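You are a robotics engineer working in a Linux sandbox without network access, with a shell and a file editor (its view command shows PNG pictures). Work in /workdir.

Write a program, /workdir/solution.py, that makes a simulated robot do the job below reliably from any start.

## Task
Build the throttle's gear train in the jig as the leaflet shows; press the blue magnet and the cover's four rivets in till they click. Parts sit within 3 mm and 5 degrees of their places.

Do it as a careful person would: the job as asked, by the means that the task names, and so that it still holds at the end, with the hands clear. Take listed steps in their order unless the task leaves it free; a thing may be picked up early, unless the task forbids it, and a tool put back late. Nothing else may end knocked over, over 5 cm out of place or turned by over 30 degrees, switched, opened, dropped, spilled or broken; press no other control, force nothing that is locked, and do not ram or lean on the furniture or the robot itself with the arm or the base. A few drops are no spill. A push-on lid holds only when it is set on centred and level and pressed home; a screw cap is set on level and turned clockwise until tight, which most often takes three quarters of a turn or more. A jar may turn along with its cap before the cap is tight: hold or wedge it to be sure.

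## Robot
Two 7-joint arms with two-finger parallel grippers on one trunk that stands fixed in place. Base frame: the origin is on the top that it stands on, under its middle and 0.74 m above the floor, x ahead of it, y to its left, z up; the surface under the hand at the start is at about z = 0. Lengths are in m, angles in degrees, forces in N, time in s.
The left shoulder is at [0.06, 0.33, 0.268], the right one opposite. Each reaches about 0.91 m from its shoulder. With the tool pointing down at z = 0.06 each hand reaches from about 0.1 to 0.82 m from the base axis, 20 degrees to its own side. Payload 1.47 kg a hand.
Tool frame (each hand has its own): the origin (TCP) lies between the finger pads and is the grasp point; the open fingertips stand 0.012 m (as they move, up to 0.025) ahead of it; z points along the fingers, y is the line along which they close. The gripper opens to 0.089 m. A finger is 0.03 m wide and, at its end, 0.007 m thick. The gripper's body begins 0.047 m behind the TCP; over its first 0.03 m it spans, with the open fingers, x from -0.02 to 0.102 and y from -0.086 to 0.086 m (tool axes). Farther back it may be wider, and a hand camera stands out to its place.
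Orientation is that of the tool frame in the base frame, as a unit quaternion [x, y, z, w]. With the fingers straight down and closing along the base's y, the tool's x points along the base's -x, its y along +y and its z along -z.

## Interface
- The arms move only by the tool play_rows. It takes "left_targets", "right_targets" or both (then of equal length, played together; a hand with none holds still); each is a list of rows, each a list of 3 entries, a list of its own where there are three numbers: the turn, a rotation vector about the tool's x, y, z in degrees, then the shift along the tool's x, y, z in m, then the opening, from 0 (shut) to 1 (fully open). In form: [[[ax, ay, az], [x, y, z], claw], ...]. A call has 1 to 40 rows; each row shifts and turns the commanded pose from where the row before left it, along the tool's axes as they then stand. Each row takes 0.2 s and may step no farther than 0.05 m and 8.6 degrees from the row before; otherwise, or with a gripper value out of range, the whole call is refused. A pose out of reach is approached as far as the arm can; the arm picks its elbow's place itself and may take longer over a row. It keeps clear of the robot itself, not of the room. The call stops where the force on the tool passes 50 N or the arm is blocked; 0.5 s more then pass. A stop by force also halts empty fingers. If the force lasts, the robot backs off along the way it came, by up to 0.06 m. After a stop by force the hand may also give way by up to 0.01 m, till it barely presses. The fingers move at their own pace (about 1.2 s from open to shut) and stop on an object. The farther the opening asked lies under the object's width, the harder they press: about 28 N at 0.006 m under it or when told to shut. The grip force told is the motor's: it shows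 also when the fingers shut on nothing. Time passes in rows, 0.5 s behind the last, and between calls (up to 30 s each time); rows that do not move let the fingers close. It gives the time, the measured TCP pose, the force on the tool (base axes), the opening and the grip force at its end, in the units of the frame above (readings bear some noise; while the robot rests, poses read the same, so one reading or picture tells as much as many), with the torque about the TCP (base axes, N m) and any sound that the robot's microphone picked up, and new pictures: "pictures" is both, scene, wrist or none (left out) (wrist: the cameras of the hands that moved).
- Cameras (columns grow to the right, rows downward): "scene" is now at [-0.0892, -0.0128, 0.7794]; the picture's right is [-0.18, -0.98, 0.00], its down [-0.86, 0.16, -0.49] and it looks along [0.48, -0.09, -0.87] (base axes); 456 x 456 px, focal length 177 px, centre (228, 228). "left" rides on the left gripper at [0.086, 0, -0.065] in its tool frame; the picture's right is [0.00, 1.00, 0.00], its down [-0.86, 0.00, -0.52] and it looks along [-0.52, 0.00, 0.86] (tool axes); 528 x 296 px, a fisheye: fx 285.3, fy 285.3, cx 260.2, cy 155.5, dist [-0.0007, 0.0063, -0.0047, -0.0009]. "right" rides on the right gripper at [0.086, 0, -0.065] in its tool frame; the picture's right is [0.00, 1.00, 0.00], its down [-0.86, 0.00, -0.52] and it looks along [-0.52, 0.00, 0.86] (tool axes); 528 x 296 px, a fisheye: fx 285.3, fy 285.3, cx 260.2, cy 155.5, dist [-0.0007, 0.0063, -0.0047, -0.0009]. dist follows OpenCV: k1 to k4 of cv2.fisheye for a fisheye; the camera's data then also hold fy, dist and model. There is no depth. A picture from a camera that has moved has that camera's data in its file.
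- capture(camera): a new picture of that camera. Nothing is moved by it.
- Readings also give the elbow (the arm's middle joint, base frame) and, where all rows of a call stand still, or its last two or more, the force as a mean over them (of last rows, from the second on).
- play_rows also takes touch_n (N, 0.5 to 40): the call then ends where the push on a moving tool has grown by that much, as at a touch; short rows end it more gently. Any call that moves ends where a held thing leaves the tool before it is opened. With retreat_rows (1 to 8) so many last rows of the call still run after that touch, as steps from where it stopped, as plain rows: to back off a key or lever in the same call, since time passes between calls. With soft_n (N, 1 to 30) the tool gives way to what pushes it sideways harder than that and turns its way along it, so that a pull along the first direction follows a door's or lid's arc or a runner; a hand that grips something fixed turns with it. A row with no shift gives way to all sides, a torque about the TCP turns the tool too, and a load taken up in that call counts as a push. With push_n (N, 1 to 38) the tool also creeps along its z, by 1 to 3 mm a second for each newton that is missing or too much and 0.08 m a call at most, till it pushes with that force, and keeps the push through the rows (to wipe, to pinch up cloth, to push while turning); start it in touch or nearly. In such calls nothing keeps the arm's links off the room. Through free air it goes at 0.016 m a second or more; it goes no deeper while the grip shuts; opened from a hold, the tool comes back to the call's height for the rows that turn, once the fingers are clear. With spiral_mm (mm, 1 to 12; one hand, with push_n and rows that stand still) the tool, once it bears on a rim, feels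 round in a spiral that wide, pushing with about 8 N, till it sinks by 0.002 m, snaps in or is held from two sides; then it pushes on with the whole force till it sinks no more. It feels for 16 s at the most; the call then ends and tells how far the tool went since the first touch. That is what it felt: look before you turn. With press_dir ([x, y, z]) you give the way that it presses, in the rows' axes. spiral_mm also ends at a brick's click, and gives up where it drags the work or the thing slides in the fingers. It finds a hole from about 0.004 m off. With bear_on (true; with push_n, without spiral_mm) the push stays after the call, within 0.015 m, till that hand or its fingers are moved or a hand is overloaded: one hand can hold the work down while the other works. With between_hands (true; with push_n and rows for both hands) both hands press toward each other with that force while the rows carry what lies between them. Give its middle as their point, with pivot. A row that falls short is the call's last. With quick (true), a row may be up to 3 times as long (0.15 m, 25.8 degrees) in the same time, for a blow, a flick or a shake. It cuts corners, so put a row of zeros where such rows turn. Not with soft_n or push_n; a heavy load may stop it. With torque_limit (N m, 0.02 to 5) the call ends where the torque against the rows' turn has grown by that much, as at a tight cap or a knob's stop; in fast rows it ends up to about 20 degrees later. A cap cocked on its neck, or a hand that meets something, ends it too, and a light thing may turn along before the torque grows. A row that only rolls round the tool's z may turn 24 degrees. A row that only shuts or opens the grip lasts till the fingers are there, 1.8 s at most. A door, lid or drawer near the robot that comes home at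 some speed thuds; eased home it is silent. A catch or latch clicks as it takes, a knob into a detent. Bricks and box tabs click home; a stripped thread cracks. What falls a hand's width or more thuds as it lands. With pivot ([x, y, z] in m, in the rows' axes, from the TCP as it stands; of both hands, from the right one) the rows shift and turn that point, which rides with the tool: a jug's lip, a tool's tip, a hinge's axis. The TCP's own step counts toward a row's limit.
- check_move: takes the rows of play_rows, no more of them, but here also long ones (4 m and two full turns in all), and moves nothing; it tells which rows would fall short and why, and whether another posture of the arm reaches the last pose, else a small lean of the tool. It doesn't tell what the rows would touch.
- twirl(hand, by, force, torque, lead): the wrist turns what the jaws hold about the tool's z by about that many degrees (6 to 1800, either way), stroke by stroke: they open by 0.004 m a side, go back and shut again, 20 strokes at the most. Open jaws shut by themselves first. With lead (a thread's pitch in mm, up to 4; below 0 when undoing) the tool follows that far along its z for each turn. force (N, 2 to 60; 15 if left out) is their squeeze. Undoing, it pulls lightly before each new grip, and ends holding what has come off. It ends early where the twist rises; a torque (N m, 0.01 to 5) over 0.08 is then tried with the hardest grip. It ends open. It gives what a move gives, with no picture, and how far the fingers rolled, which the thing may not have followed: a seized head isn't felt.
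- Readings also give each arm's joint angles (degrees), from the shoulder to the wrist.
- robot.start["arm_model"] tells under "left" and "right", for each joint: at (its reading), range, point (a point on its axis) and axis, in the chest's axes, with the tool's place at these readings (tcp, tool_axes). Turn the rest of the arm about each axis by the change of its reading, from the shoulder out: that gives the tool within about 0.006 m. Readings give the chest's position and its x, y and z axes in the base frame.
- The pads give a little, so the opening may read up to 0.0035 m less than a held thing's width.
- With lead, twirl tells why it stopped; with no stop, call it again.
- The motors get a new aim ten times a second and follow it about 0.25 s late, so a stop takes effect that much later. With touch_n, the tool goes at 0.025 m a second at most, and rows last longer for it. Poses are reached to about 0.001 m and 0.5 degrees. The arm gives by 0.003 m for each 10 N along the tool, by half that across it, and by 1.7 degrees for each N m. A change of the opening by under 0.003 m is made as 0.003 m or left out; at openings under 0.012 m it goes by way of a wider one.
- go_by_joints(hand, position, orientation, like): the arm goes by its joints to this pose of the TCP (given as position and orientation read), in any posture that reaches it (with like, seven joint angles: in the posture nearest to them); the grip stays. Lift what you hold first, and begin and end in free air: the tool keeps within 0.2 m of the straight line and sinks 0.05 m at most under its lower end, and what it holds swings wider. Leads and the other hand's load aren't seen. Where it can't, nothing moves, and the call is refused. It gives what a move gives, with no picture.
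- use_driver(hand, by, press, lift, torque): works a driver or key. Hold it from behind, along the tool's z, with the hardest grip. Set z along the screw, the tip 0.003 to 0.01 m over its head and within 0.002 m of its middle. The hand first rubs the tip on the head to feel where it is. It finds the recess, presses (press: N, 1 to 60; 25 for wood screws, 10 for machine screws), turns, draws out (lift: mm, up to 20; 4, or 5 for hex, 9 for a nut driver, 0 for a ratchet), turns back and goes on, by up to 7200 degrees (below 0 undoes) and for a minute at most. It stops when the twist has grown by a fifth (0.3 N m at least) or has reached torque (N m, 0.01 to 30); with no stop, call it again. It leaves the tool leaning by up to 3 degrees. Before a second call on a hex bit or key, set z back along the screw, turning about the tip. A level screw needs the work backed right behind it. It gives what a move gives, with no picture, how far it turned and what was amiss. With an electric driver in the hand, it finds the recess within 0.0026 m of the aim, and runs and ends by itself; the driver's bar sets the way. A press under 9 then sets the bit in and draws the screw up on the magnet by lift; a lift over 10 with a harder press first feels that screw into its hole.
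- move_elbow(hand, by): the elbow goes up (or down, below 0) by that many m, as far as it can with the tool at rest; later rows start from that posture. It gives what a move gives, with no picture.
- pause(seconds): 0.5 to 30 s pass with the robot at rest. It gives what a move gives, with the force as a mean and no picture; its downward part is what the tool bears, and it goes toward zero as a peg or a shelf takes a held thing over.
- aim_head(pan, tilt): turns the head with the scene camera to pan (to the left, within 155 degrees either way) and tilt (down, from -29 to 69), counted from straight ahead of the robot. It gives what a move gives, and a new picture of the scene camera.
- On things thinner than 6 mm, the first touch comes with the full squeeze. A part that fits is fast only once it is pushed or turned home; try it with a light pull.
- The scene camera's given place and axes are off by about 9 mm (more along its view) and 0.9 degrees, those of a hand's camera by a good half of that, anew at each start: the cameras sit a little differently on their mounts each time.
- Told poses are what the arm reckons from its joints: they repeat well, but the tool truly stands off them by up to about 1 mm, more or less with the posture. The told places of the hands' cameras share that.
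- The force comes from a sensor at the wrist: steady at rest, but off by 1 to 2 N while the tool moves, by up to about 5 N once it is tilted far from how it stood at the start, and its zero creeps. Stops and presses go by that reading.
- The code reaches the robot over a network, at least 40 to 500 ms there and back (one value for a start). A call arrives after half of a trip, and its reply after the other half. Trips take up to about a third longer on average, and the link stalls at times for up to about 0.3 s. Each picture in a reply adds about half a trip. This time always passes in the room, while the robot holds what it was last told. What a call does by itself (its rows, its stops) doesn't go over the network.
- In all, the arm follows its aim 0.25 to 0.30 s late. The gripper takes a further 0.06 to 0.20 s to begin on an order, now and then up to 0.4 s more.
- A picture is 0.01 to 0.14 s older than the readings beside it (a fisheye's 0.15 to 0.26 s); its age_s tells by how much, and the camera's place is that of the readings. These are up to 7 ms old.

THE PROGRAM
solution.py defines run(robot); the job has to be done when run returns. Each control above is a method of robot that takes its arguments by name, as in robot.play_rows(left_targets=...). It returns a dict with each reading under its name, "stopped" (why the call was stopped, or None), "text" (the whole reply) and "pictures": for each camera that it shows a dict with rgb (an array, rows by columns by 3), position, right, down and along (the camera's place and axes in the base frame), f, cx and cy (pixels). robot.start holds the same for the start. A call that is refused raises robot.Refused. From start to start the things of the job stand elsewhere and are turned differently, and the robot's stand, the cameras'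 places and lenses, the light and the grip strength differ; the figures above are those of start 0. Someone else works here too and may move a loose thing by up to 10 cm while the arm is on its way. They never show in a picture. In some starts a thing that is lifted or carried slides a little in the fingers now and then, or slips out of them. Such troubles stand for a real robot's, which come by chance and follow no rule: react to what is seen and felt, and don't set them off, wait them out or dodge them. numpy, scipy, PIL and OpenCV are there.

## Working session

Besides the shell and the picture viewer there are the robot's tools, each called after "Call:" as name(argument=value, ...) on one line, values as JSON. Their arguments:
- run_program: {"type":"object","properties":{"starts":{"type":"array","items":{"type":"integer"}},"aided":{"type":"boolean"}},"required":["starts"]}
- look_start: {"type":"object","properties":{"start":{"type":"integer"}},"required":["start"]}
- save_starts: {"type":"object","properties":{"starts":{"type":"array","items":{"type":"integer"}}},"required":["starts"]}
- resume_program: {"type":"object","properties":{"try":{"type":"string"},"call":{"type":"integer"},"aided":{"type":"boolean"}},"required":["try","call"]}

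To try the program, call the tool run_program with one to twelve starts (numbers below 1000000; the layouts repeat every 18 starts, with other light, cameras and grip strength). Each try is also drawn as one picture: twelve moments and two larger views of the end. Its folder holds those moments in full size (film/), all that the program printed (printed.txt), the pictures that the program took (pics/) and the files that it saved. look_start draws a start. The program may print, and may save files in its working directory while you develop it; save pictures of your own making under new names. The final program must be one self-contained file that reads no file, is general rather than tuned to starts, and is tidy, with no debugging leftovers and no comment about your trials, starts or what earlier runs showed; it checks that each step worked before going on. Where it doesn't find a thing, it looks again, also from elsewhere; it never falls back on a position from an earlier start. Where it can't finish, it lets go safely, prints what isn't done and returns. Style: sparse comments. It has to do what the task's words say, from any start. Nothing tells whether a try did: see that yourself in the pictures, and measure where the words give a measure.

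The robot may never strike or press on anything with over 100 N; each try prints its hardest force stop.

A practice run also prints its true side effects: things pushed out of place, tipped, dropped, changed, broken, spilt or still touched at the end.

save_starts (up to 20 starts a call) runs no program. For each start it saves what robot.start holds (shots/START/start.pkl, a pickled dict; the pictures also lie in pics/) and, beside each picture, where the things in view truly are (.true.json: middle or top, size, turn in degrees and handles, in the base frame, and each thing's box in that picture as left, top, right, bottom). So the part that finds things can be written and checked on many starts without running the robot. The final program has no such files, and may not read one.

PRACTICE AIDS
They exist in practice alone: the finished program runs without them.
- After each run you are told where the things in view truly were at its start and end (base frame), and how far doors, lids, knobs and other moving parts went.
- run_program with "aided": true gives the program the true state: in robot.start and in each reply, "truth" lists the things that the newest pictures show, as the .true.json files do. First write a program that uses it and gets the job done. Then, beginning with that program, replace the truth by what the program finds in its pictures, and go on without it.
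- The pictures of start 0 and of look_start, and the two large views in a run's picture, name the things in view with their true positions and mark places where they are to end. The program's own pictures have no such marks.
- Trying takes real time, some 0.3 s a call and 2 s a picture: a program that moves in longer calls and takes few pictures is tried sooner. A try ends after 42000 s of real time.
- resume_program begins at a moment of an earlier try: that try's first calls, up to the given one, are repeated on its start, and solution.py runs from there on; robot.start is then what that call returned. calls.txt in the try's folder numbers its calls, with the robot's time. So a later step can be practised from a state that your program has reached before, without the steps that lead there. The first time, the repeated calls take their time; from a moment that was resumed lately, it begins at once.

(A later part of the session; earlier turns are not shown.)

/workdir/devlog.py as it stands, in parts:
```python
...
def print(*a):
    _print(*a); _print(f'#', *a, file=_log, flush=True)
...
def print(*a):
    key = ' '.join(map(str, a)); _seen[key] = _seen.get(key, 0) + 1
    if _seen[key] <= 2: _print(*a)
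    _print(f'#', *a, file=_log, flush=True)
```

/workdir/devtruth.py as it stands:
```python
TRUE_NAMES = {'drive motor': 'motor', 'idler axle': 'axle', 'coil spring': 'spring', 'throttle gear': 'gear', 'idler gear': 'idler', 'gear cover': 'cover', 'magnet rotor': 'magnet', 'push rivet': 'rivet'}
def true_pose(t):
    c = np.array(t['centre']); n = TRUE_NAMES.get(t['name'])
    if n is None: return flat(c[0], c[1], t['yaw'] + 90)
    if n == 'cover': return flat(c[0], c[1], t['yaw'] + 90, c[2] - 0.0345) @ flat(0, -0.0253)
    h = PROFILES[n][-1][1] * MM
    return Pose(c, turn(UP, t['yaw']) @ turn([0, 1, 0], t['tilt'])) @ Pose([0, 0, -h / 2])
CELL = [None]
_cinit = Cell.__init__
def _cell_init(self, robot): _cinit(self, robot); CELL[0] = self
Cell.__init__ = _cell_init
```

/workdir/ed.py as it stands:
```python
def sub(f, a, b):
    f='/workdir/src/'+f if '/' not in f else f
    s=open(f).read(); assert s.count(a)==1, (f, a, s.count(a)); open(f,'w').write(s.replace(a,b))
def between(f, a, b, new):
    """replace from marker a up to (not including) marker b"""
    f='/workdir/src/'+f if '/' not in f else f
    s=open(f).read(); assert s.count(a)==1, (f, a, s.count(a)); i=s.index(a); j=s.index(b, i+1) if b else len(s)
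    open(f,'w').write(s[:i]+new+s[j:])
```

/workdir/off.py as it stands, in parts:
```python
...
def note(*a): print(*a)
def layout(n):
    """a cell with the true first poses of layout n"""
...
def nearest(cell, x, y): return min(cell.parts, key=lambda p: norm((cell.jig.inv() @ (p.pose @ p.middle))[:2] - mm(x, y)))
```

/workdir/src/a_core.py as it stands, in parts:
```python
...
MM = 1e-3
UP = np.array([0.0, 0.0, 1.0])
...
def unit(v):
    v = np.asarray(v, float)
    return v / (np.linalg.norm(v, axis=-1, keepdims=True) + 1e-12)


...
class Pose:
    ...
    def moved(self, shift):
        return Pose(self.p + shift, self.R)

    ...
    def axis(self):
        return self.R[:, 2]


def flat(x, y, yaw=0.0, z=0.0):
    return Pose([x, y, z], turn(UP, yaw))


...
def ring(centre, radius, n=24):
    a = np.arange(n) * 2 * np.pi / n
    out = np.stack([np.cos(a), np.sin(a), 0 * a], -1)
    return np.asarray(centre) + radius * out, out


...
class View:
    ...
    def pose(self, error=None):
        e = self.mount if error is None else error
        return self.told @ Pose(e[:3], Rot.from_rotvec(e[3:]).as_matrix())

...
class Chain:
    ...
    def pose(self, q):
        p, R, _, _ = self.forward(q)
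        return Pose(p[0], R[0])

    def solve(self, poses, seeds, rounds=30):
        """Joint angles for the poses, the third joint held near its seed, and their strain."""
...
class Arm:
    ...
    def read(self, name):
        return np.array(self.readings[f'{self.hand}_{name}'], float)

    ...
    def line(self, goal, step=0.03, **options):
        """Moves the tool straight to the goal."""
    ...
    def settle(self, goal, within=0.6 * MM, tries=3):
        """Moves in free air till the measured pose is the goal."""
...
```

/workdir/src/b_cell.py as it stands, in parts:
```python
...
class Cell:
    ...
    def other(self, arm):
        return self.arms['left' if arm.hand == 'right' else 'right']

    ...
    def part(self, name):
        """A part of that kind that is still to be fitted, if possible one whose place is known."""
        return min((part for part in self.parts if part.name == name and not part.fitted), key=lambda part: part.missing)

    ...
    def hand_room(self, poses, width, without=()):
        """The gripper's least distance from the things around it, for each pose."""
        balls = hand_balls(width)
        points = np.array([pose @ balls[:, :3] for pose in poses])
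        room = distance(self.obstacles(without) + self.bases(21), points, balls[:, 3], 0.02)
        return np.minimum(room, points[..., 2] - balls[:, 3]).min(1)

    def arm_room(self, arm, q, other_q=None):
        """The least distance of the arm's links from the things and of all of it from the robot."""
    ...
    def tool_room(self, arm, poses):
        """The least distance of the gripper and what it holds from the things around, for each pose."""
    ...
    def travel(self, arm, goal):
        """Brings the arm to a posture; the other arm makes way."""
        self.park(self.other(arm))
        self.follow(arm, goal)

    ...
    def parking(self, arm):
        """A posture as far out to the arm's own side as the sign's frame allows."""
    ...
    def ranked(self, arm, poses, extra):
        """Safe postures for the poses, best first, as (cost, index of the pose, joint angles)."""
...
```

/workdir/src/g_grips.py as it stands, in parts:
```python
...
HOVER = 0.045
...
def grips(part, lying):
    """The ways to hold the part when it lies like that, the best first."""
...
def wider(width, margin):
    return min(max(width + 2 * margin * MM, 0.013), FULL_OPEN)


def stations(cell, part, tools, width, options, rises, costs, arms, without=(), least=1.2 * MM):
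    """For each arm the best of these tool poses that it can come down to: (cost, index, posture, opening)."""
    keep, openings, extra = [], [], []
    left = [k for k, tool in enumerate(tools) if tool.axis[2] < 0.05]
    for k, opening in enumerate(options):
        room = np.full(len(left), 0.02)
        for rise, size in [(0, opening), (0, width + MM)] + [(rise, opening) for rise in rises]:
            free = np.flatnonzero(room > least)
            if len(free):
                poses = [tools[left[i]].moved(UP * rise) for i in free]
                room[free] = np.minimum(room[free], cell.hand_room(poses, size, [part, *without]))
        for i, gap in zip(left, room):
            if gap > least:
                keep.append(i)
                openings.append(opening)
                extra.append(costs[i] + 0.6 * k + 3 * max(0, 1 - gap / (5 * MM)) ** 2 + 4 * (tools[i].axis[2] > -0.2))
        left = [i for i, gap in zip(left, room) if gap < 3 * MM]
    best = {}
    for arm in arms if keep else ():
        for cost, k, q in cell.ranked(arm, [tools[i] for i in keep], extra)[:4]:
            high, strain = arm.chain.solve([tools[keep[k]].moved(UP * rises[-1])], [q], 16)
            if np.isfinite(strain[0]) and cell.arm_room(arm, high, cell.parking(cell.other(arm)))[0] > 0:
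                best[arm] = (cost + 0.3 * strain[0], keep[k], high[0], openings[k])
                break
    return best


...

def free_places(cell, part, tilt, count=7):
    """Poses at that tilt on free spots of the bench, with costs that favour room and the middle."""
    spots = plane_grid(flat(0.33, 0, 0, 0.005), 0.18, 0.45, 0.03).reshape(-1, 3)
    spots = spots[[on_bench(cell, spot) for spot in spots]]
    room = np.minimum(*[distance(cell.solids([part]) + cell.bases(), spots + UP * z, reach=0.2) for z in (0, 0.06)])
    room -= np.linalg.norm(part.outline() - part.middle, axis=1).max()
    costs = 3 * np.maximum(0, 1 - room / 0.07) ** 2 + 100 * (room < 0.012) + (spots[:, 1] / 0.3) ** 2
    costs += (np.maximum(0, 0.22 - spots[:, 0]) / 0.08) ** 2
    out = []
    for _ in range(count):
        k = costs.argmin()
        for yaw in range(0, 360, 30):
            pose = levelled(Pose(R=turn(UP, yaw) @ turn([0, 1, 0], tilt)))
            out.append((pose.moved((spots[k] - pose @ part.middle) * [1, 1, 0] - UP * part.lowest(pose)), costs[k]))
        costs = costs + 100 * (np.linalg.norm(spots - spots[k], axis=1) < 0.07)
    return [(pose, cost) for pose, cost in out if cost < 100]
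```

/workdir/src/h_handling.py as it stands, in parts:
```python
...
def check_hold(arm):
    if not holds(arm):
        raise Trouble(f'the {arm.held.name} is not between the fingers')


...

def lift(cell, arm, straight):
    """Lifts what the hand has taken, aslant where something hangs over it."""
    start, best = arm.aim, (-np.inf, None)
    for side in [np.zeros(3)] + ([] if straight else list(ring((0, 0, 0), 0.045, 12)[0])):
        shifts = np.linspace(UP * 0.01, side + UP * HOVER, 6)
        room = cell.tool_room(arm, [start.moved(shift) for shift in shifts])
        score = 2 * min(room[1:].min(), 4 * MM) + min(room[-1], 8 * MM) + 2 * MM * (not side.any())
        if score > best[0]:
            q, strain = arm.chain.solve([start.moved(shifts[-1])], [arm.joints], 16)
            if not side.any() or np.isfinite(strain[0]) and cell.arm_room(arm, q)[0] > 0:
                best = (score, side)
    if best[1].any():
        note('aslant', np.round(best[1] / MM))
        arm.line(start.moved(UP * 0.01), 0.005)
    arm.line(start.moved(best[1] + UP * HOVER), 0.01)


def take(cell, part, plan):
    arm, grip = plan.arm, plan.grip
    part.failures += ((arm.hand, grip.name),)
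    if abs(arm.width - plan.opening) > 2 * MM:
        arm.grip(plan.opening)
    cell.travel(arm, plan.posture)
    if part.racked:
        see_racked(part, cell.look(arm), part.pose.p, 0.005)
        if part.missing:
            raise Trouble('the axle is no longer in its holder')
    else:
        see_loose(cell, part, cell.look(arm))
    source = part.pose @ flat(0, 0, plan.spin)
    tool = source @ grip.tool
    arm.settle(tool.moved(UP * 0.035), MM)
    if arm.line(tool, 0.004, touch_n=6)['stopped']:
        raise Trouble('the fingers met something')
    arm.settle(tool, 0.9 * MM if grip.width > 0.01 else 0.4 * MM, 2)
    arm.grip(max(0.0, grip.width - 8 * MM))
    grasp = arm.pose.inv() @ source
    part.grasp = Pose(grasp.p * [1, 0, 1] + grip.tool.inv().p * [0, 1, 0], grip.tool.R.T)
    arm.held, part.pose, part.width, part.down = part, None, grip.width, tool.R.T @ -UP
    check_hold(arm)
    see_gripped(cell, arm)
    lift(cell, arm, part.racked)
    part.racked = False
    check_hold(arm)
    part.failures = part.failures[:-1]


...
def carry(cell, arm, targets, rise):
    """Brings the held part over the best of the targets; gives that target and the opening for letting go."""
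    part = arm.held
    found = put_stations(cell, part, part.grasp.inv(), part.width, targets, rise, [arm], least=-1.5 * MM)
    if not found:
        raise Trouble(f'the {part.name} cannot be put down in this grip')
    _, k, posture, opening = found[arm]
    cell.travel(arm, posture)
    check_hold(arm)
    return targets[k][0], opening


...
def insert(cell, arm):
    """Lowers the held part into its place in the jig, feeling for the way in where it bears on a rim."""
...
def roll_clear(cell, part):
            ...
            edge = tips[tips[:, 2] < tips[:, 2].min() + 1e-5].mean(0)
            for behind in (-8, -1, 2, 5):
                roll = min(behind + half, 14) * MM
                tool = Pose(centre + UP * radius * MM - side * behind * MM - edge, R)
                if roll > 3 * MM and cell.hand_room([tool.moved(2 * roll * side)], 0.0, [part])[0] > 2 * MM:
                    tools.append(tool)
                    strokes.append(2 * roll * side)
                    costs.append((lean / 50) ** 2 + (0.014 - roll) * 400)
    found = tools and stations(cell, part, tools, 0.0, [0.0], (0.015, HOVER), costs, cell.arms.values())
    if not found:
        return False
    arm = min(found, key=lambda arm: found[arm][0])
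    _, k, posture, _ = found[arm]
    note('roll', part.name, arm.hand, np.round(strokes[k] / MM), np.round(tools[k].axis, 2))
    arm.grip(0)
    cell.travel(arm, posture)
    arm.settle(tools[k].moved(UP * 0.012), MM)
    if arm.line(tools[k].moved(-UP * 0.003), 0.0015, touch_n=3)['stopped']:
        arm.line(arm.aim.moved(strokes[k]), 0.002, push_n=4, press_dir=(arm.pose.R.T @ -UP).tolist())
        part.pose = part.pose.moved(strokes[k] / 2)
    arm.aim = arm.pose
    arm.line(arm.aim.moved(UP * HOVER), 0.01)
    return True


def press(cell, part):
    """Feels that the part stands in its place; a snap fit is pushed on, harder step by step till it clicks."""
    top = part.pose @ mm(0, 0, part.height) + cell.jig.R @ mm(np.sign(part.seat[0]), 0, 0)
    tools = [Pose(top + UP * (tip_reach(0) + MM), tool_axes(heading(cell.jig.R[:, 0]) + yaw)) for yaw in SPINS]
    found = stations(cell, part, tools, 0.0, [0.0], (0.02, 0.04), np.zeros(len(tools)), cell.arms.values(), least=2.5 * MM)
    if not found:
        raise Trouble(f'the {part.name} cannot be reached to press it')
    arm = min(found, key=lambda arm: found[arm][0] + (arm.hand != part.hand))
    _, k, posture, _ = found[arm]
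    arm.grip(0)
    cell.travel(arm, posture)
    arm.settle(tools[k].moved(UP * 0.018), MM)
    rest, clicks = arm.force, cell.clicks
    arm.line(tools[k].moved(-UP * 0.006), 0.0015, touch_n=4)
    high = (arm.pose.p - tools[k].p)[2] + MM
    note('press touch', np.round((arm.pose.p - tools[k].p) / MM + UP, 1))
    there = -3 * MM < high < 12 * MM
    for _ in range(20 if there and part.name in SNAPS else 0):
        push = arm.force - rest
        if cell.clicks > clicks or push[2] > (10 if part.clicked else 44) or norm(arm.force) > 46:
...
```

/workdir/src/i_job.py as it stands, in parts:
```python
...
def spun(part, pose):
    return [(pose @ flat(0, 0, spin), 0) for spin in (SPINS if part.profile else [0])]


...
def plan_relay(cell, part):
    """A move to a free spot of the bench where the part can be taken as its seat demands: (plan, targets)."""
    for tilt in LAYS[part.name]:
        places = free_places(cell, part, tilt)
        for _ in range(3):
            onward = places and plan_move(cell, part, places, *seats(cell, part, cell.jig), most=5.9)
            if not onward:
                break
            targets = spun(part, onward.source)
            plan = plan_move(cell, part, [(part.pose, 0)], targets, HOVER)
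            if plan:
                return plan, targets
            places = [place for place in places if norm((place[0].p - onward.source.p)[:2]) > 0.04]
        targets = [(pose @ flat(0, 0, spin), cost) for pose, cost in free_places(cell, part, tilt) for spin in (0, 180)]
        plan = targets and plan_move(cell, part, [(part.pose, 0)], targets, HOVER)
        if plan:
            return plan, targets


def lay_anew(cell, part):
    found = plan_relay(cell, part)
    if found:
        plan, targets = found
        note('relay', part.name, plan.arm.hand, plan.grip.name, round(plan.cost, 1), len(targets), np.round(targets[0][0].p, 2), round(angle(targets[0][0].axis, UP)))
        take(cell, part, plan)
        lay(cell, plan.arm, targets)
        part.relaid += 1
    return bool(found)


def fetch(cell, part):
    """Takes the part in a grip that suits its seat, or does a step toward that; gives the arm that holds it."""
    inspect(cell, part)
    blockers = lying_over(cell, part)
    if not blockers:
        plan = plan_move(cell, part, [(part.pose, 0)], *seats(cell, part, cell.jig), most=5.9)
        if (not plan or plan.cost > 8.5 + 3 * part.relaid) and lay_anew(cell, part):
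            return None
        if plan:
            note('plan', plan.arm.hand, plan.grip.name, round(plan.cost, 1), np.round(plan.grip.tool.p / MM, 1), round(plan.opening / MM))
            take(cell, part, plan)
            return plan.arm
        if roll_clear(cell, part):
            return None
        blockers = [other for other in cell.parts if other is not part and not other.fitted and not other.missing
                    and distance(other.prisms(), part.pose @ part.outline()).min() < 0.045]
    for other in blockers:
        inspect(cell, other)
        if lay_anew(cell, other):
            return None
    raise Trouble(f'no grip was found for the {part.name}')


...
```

```bash
cd /workdir && cat > t25.py <<'E'
from off import *
for n,x,y,name in ((11,-93,220,(19,4)),(11,-93,220,(19,3)),(12,-132,-188,(26,6)),(12,-132,-188,(28,7))):
    cell=layout(n); p=nearest(cell,x,y); cell.parts=[p]
    for g in grips(p,p.pose):
        if g.name!=name: continue
        for s in g.spins:
            tool=p.pose@flat(0,0,s)@g.tool
            if cell.hand_room([tool],wider(g.width,2.5),[p])[0]<0.0005: continue
            for arm in cell.arms.values():
                for c,_,q in cell.ranked(arm,[tool],[0])[:2]:
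                    out=[]
                    for rise in (0.0,0.025,0.045):
                        h,st=arm.chain.solve([tool.moved(UP*rise)],[q],16); out.append((round(st[0],1),round(cell.arm_room(arm,h)[0]*1e3)))
                    print(n,g.name,s,np.round(tool.axis,2),arm.hand,round(c,1),np.round(q),np.round(h[0]),out)
E
python3 t25.py
```

```text
11 (19, 4) 120 [-0.76  0.42 -0.5 ] left 3.9 [ 70.  23. -45. 150.   7.  74. 164.] [ 68.   9. -45. 151.  -2.  82. 172.] [(np.float64(2.3), 27), (np.float64(inf), 32), (np.float64(inf), 32)]
11 (19, 4) 120 [-0.76  0.42 -0.5 ] right 1.9 [  32.   65.   45.   86.   28.   47. -115.] [  31.   59.   45.   88.   31.   49. -113.] [(np.float64(0.5), 10), (np.float64(0.5), -5), (np.float64(0.5), -15)]
11 (19, 4) 120 [-0.76  0.42 -0.5 ] right 2.6 [  63.   54.    0.   82.   69.   67. -132.] [  63.   49.    0.   84.   68.   69. -129.] [(np.float64(0.4), 10), (np.float64(0.4), -5), (np.float64(0.3), -15)]
11 (19, 4) 135 [-0.84  0.21 -0.5 ] left 3.0 [ -37.   24.   45.  148.  -16.   78. -166.] [ -35.   10.   45.  149.   -7.   84. -175.] [(np.float64(2.5), 29), (np.float64(inf), 40), (np.float64(inf), 40)]
11 (19, 4) 135 [-0.84  0.21 -0.5 ] left 3.4 [ 60.  24. -45. 148.  12.  76. 165.] [ 58.  10. -45. 149.   3.  83. 173.] [(np.float64(2.4), 29), (np.float64(inf), 40), (np.float64(inf), 40)]
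11 (19, 4) 135 [-0.84  0.21 -0.5 ] right 1.8 [  39.   75.   45.   63.   15.   69. -112.] [  38.   70.   45.   65.   17.   70. -111.] [(np.float64(0.4), 11), (np.float64(0.4), -3), (np.float64(0.4), -13)]
11 (19, 4) 135 [-0.84  0.21 -0.5 ] right 2.3 [  62.   66.    0.   60.   58.   83. -128.] [  62.   61.    0.   62.   57.   85. -126.] [(np.float64(0.3), 11), (np.float64(0.2), -3), (np.float64(0.2), -13)]
11 (19, 4) 150 [-0.87 -0.02 -0.5 ] left 2.9 [ -47.   24.   45.  149.  -12.   76. -165.] [ -45.   10.   45.  149.   -3.   83. -173.] [(np.float64(2.4), 29), (np.float64(inf), 40), (np.float64(inf), 40)]
11 (19, 4) 150 [-0.87 -0.02 -0.5 ] left 3.2 [ 50.  24. -45. 148.  16.  78. 166.] [ 48.  10. -45. 149.   7.  84. 175.] [(np.float64(2.5), 29), (np.float64(inf), 40), (np.float64(inf), 40)]
11 (19, 4) 165 [-0.83 -0.24 -0.5 ] left 2.9 [ -57.   23.   45.  150.   -7.   74. -164.] [ -55.    9.   45.  151.    2.   82. -172.] [(np.float64(2.3), 27), (np.float64(inf), 31), (np.float64(inf), 31)]
11 (19, 3) 315 [-0.69  0.17 -0.71] left 0.5 [ 11.  -1.   0. 162.  -2.  65.  -1.] [ 11. -11.   0. 161.  -2.  76.  -1.] [(np.float64(0.0), 24), (np.float64(0.0), 24), (np.float64(0.0), 24)]
11 (19, 3) 315 [-0.69  0.17 -0.71] left 0.5 [ 11.  -1.  -0. 162.  -2.  65.  -1.] [ 11. -11.   0. 161.  -2.  76.  -1.] [(np.float64(0.0), 24), (np.float64(0.0), 24), (np.float64(0.0), 24)]
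11 (19, 3) 315 [-0.69  0.17 -0.71] right 1.0 [40. 67. 45. 71.  4. 60. 77.] [39. 62. 45. 72.  6. 63. 78.] [(np.float64(0.4), 24), (np.float64(0.4), 24), (np.float64(0.4), 20)]
11 (19, 3) 315 [-0.69  0.17 -0.71] right 1.6 [66. 58.  0. 69. 47. 71. 57.] [66. 53.  0. 69. 46. 74. 60.] [(np.float64(0.1), 24), (np.float64(0.1), 24), (np.float64(0.1), 20)]
11 (19, 3) 330 [-0.71 -0.01 -0.71] left 0.5 [  2.  -1.   0. 162.   3.  65.   1.] [  2. -12.   0. 161.   2.  76.   2.] [(np.float64(0.0), 24), (np.float64(0.0), 24), (np.float64(0.0), 24)]
11 (19, 3) 330 [-0.71 -0.01 -0.71] left 0.5 [  2.  -1.   0. 162.   3.  65.   1.] [  2. -12.  -0. 161.   2.  76.   2.] [(np.float64(0.0), 24), (np.float64(0.0), 24), (np.float64(0.0), 24)]
11 (19, 3) 330 [-0.71 -0.01 -0.71] right 1.4 [51. 79. 45. 42. -3. 84. 70.] [50. 74. 45. 43. -1. 86. 72.] [(np.float64(0.6), 24), (np.float64(0.5), 24), (np.float64(0.5), 20)]
11 (19, 3) 330 [-0.71 -0.01 -0.71] right 1.8 [66. 73.  0. 40. 40. 90. 57.] [66. 68.  0. 41. 40. 92. 59.] [(np.float64(0.3), 24), (np.float64(0.3), 24), (np.float64(0.3), 20)]
12 (26, 6) 0 [-0.25 -0.43 -0.87] left 4.2 [  69.   46.   -0.   90. -134.  -34.  -88.] [  70.   41.   -1.   88. -140.  -38.  -81.] [(np.float64(1.7), 9), (np.float64(1.7), 0), (np.float64(1.8), -10)]
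12 (26, 6) 0 [-0.25 -0.43 -0.87] left 5.1 [ 38.  39.  41. 124.  -6.   6. 133.] [ 35.  32.  45. 124.   1.  11. 130.] [(np.float64(3.5), 9), (np.float64(2.7), 0), (np.float64(2.0), -10)]
12 (26, 6) 0 [-0.25 -0.43 -0.87] left 4.0 [ 80.  29.   2. 118.  65.  19.  81.] [ 80.  23.   1. 120.  56.  22.  91.] [(np.float64(0.5), 5), (np.float64(0.4), 1), (np.float64(0.3), -9)]
12 (26, 6) 0 [-0.25 -0.43 -0.87] left 4.1 [  69.   45.   -0.   90. -134.  -34.  -88.] [  70.   41.   -1.   89. -139.  -38.  -81.] [(np.float64(1.7), 11), (np.float64(1.7), 1), (np.float64(1.8), -9)]
12 (28, 7) 0 [-0.39 -0.32 -0.87] left 2.1 [ 36.  41.  43. 117.   5.  21. 103.] [ 35.  34.  44. 117.  11.  26. 102.] [(np.float64(0.5), 8), (np.float64(0.4), 1), (np.float64(0.4), -9)]
12 (28, 7) 0 [-0.39 -0.32 -0.87] left 3.3 [ 77.  32.   0. 113.  54.  33.  71.] [ 77.  26.   0. 114.  49.  37.  77.] [(np.float64(0.2), 8), (np.float64(0.2), 1), (np.float64(0.1), -9)]
12 (28, 7) 0 [-0.39 -0.32 -0.87] left 2.0 [ 36.  41.  43. 117.   6.  21. 103.] [ 35.  34.  44. 117.  11.  26. 101.] [(np.float64(0.5), 10), (np.float64(0.4), 2), (np.float64(0.4), -7)]
12 (28, 7) 0 [-0.39 -0.32 -0.87] left 3.2 [ 77.  32.   0. 113.  54.  34.  71.] [ 76.  26.   0. 114.  49.  37.  77.] [(np.float64(0.2), 10), (np.float64(0.2), 2), (np.float64(0.1), -7)]
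```

```bash
cd /workdir && cat > /tmp/e3.py <<'E'
import sys; sys.path.insert(0,'/workdir')
from ed import *
between('g_grips.py', "def stations(", "def free_places(", '''class Station:
    """A tool pose with the arm, the way and the posture from which to come down to it."""

    def __init__(self, cost, index, arm, tool, way, posture, opening):
        self.cost, self.index, self.arm, self.tool = cost, index, arm, tool
        self.way, self.posture, self.opening = way, posture, opening


def stations(cell, part, tools, costs, width, openings, rise, arms, aslant=False, least=1.2 * MM):
    """For each arm the best of these tool poses that it can come down to, from above or along the fingers."""
    tries = [(k, UP) for k, tool in enumerate(tools) if tool.axis[2] < 0.05]
    tries += [(k, unit(0.2 * UP - tools[k].axis)) for k, _ in tries if aslant and tools[k].axis[2] > -0.94]
    options = []
    for n, opening in enumerate(openings):
        room = np.full(len(tries), 0.02)
        for f, size in ((0, opening), (0, width + MM), (0.3, opening), (0.6, opening), (1, opening)):
            free = np.flatnonzero(room > least)
            if len(free):
                poses = [tools[tries[i][0]].moved(tries[i][1] * f * rise) for i in free]
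                room[free] = np.minimum(room[free], cell.hand_room(poses, size, [part]))
        for (k, way), gap in zip(tries, room):
            if gap > least:
                cost = 0.6 * n + 3 * max(0, 1 - gap / (5 * MM)) ** 2 + 4 * (tools[k].axis[2] > -0.2) + 0.5 * (way is not UP)
                options.append((costs[k] + cost, k, way, opening))
        tries = [option for option, gap in zip(tries, room) if gap < 3 * MM]
    best = []
    for arm in arms if options else ():
        ranked = cell.ranked(arm, [tools[option[1]] for option in options], [option[0] for option in options])[:16]
        if ranked:
            hovers = [tools[options[i][1]].moved(options[i][2] * rise) for _, i, _ in ranked]
            high, strain = arm.chain.solve(hovers, [q for _, _, q in ranked], 16)
            room = cell.arm_room(arm, high, cell.parking(cell.other(arm)))
            total = np.where(room > 0, [cost for cost, _, _ in ranked] + 0.3 * strain, np.inf)
            if np.isfinite(total.min()):
                _, k, way, opening = options[ranked[total.argmin()][1]]
                best.append(Station(total.min(), k, arm, tools[k], way, high[total.argmin()], opening))
    return sorted(best, key=lambda station: station.cost)


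def put_stations(cell, part, tool, width, targets, rise, arms, least=1.2 * MM):
    return stations(cell, part, [pose @ tool for pose, _ in targets], [cost for _, cost in targets],
                    width, [wider(width, 2.5)], rise, arms, least=least)


class Plan:
    def __init__(self, cost, grip, source, spin, pick):
        self.cost, self.grip, self.source, self.spin, self.pick = cost, grip, source, spin, pick


def plan_move(cell, part, sources, targets, rise, most=np.inf):
    """The best arm and grip to bring the part from a source to a target; both are (pose, cost)."""
    best = None
    for grip in grips(part, sources[0][0]):
        if grip.cost > min(best.cost - 0.8 if best else np.inf, most):
            break
        options = [(pose, spin, cost) for pose, cost in sources for spin in grip.spins[:max(1, 24 // len(sources))]]
        tools = [pose @ flat(0, 0, spin) @ grip.tool for pose, spin, _ in options]
        costs = [option[2] + 8 * tool.R[2, 1] ** 2 + (tool.R[2, 0] < -0.3) * 0.4 for tool, option in zip(tools, options)]
        picks = {pick.arm: pick for pick in stations(
            cell, part, tools, costs, grip.width, [wider(grip.width, 6), wider(grip.width, 2.5)], HOVER,
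            cell.arms.values(), aslant=len(sources) == 1 and not part.racked)}
        for put in put_stations(cell, part, grip.tool, grip.width, targets, rise, picks) if picks else ():
            pick = picks[put.arm]
            cost = grip.cost + pick.cost + put.cost + 2 * part.failures.count((put.arm.hand, grip.name))
            if best is None or cost < best.cost:
                best = Plan(cost, grip, *options[pick.index][:2], pick)
    return best


''')
sub('h_handling.py', """    arm, grip = plan.arm, plan.grip
""", """    arm, grip, pick = plan.pick.arm, plan.grip, plan.pick
""")
sub('h_handling.py', """    if abs(arm.width - plan.opening) > 2 * MM:
        arm.grip(plan.opening)
    cell.travel(arm, plan.posture)
""", """    if abs(arm.width - pick.opening) > 2 * MM:
        arm.grip(pick.opening)
    cell.travel(arm, pick.posture)
""")
sub('h_handling.py', "arm.settle(tool.moved(UP * 0.035), MM)", "arm.settle(tool.moved(pick.way * 0.035), MM)")
between('h_handling.py', "def lift(", "def take(", '''def lift(cell, arm, straight):
    """Lifts what the hand has taken, aslant where something is in the way above."""
    start, side = arm.aim, np.zeros(3)
    if not straight:
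        sides = np.vstack([side, ring(side, 0.045, 12)[0]])
        q, strain = arm.chain.solve([start.moved(side + UP * HOVER) for side in sides], [arm.joints] * len(sides), 16)
        scores = 0.02 * (np.isfinite(strain) & (cell.arm_room(arm, q) > 0)) + 2 * MM * ~sides.any(1)
        for k, side in enumerate(sides):
            room = cell.tool_room(arm, [start.moved(shift) for shift in np.linspace(UP * 0.01, side + UP * HOVER, 6)[1:]])
            scores[k] += 2 * min(room.min(), 4 * MM) + min(room[-1], 8 * MM)
        side = sides[scores.argmax()]
    if side.any():
        note('aslant', np.round(side / MM))
        arm.line(start.moved(UP * 0.01), 0.005)
    arm.line(start.moved(side + UP * HOVER), 0.01)


''')
sub('h_handling.py', """    _, k, posture, opening = found[arm]
    cell.travel(arm, posture)
    check_hold(arm)
    return targets[k][0], opening
""", """    cell.travel(arm, found[0].posture)
    check_hold(arm)
    return targets[found[0].index][0], found[0].opening
""")
sub('h_handling.py', """    found = tools and stations(cell, part, tools, 0.0, [0.0], (0.015, HOVER), costs, cell.arms.values())
    if not found:
        return False
    arm = min(found, key=lambda arm: found[arm][0])
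    _, k, posture, _ = found[arm]
    note('roll', part.name, arm.hand, np.round(strokes[k] / MM), np.round(tools[k].axis, 2))
    arm.grip(0)
    cell.travel(arm, posture)
    arm.settle(tools[k].moved(UP * 0.012), MM)
    if arm.line(tools[k].moved(-UP * 0.003), 0.0015, touch_n=3)['stopped']:
        arm.line(arm.aim.moved(strokes[k]), 0.002, push_n=4, press_dir=(arm.pose.R.T @ -UP).tolist())
        part.pose = part.pose.moved(strokes[k] / 2)
    arm.aim = arm.pose
    arm.line(arm.aim.moved(UP * HOVER), 0.01)
""", """    found = stations(cell, part, tools, costs, 0.0, [0.0], HOVER, cell.arms.values(), aslant=True)
    if not found:
        return False
    station = found[0]
    arm, tool, stroke = station.arm, station.tool, strokes[station.index]
    note('roll', part.name, arm.hand, np.round(stroke / MM), np.round(tool.axis, 2))
    arm.grip(0)
    cell.travel(arm, station.posture)
    arm.settle(tool.moved(station.way * 0.012), MM)
    if arm.line(tool.moved(-station.way * 0.003), 0.0015, touch_n=3)['stopped']:
        arm.line(arm.aim.moved(stroke), 0.002, push_n=4, press_dir=(arm.pose.R.T @ -UP).tolist())
        part.pose = part.pose.moved(stroke / 2)
    arm.aim = arm.pose
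    lift(cell, arm, False)
""")
sub('h_handling.py', """    found = stations(cell, part, tools, 0.0, [0.0], (0.02, 0.04), np.zeros(len(tools)), cell.arms.values(), least=2.5 * MM)
""", """    found = stations(cell, part, tools, np.zeros(len(tools)), 0.0, [0.0], 0.04, cell.arms.values(), least=2.5 * MM)
""")
sub('h_handling.py', """    arm = min(found, key=lambda arm: found[arm][0] + (arm.hand != part.hand))
    _, k, posture, _ = found[arm]
    arm.grip(0)
    cell.travel(arm, posture)
""", """    station = min(found, key=lambda station: station.cost + (station.arm.hand != part.hand))
    arm, tool = station.arm, station.tool
    arm.grip(0)
    cell.travel(arm, station.posture)
""")
s=open('/workdir/src/h_handling.py').read().replace('tools[k]','tool'); open('/workdir/src/h_handling.py','w').write(s)
s=open('/workdir/src/i_job.py').read().replace('plan.arm','plan.pick.arm').replace('round(plan.opening / MM)','round(plan.pick.opening / MM), np.round(plan.pick.way, 1)'); open('/workdir/src/i_job.py','w').write(s)
sub('i_job.py', """            targets = spun(part, onward.source)
""", """            targets = spun(part, onward.source) + [(pose, 3) for pose, _ in spun(part, onward.source.moved(UP * 0.009))]
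""")
s=open('/workdir/t22.py').read().replace('plan.arm','plan.pick.arm').replace('p2.arm','p2.pick.arm').replace("[plan.pick.arm])[plan.pick.arm][1]","[plan.pick.arm])[0].index"); open('/workdir/t22.py','w').write(s)
E
python3 /tmp/e3.py; ./dev.sh; (python3 t22.py 2 4 7 > /tmp/a.txt 2>&1 & python3 t22.py 11 12 14 > /tmp/b.txt 2>&1; wait); cat /tmp/a.txt /tmp/b.txt
```

```text
2 mot:l0=2.3 axl:l0=0.6 spr:r0=3.7 gea:l0=0.9 mag:r0=1.0 idl:l0=1.1 cov:r0=0.8 riv:l3=7.1 riv:l4=15.9<48,19s>/relay r(26, 6)=13.2 riv:l3=7.1 riv:l3=10.0<48,16s>/relay l(14, 3)=11.7
4 mot:l0=1.9 axl:l0=0.4 spr:l0=3.5 gea:l0=2.1(under) mag:l0=0.9 idl:l0=0.8 cov:l0=1.1 riv:l4=6.5 riv:l4=6.3 riv:NONE<48,17s>/relay r(6, 10)=15.8 riv:NONE<48,19s>/relay r(14, 10)=14.0
7 mot:l0=2.3 axl:r0=1.7 spr:r0=3.8 gea:l3=5.7 mag:r0=1.7 idl:r1=3.7 cov:r0=0.9 riv:r4=6.3 riv:NONE<48,15s>/relay r(14, 7)=8.6 riv:NONE<0,40s>[-73.  15.   7.]/relay NONE riv:r3=5.8
11 mot:l0=1.8 axl:l0=0.7 spr:l0=3.1 gea:r4=8.6<48,3s>/relay r(19, 4)=9.2 mag:l0=0.9 idl:l2=3.9 cov:r2=4.8 riv:l3=6.5 riv:NONE<48,14s>/relay l(14, 7)=13.6 riv:r3=6.1 riv:NONE<48,17s>/relay r(14, 5)=6.2
12 mot:r0=2.4 axl:r0=1.7 spr:r0=3.3 gea:r2=4.3 mag:l2=4.5 idl:l2=4.1 cov:r0=1.0 riv:NONE<48,15s>/relay r(14, 7)=8.6 riv:NONE<48,13s>/relay l(14, 6)=9.5 riv:r3=5.9 riv:NONE<48,15s>/relay l(28, 7)=17.2
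14 mot:r0=2.1 axl:l0=0.9 spr:l0=3.3 gea:l0=1.3 mag:r1=2.6 idl:r0=1.9 cov:r0=0.4 riv:NONE<48,12s>/relay l(28, 6)=16.2 riv:l3=5.1 riv:r4=9.0<48,11s>/relay r(14, 7)=6.5 riv:r2=5.8
```

```bash
cd /workdir && ls && wc -l src/*.py
```

```text
__pycache__
base.py
build.sh
cam.py
dev.sh
devlog.py
devone.py
devresume.py
devstate.py
devtruth.py
ed.py
ex1.py
ex2.py
ex3.py
ex4.py
ex5.py
ex6.py
ex7.py
ex8.py
kin.py
lg.sh
mont.py
off.py
pics
runs
shots
sm.py
solution.py
src
start0
t1.py
t10.py
t11.py
t12.py
t13.py
t14.py
t15.py
t16.py
t17.py
t18.py
t19.py
t2.py
t20.py
t21.py
t22.py
t23.py
t24.py
t25.py
t3.py
t4.py
t5.py
t6.py
t7.py
t8.py
t9.py
tr.py
v
  442 src/a_core.py
  263 src/b_cell.py
  157 src/c_jig.py
  132 src/d_parts.py
  195 src/e_vision.py
  158 src/f_survey.py
  189 src/g_grips.py
  350 src/h_handling.py
  116 src/i_job.py
 2002 total
```

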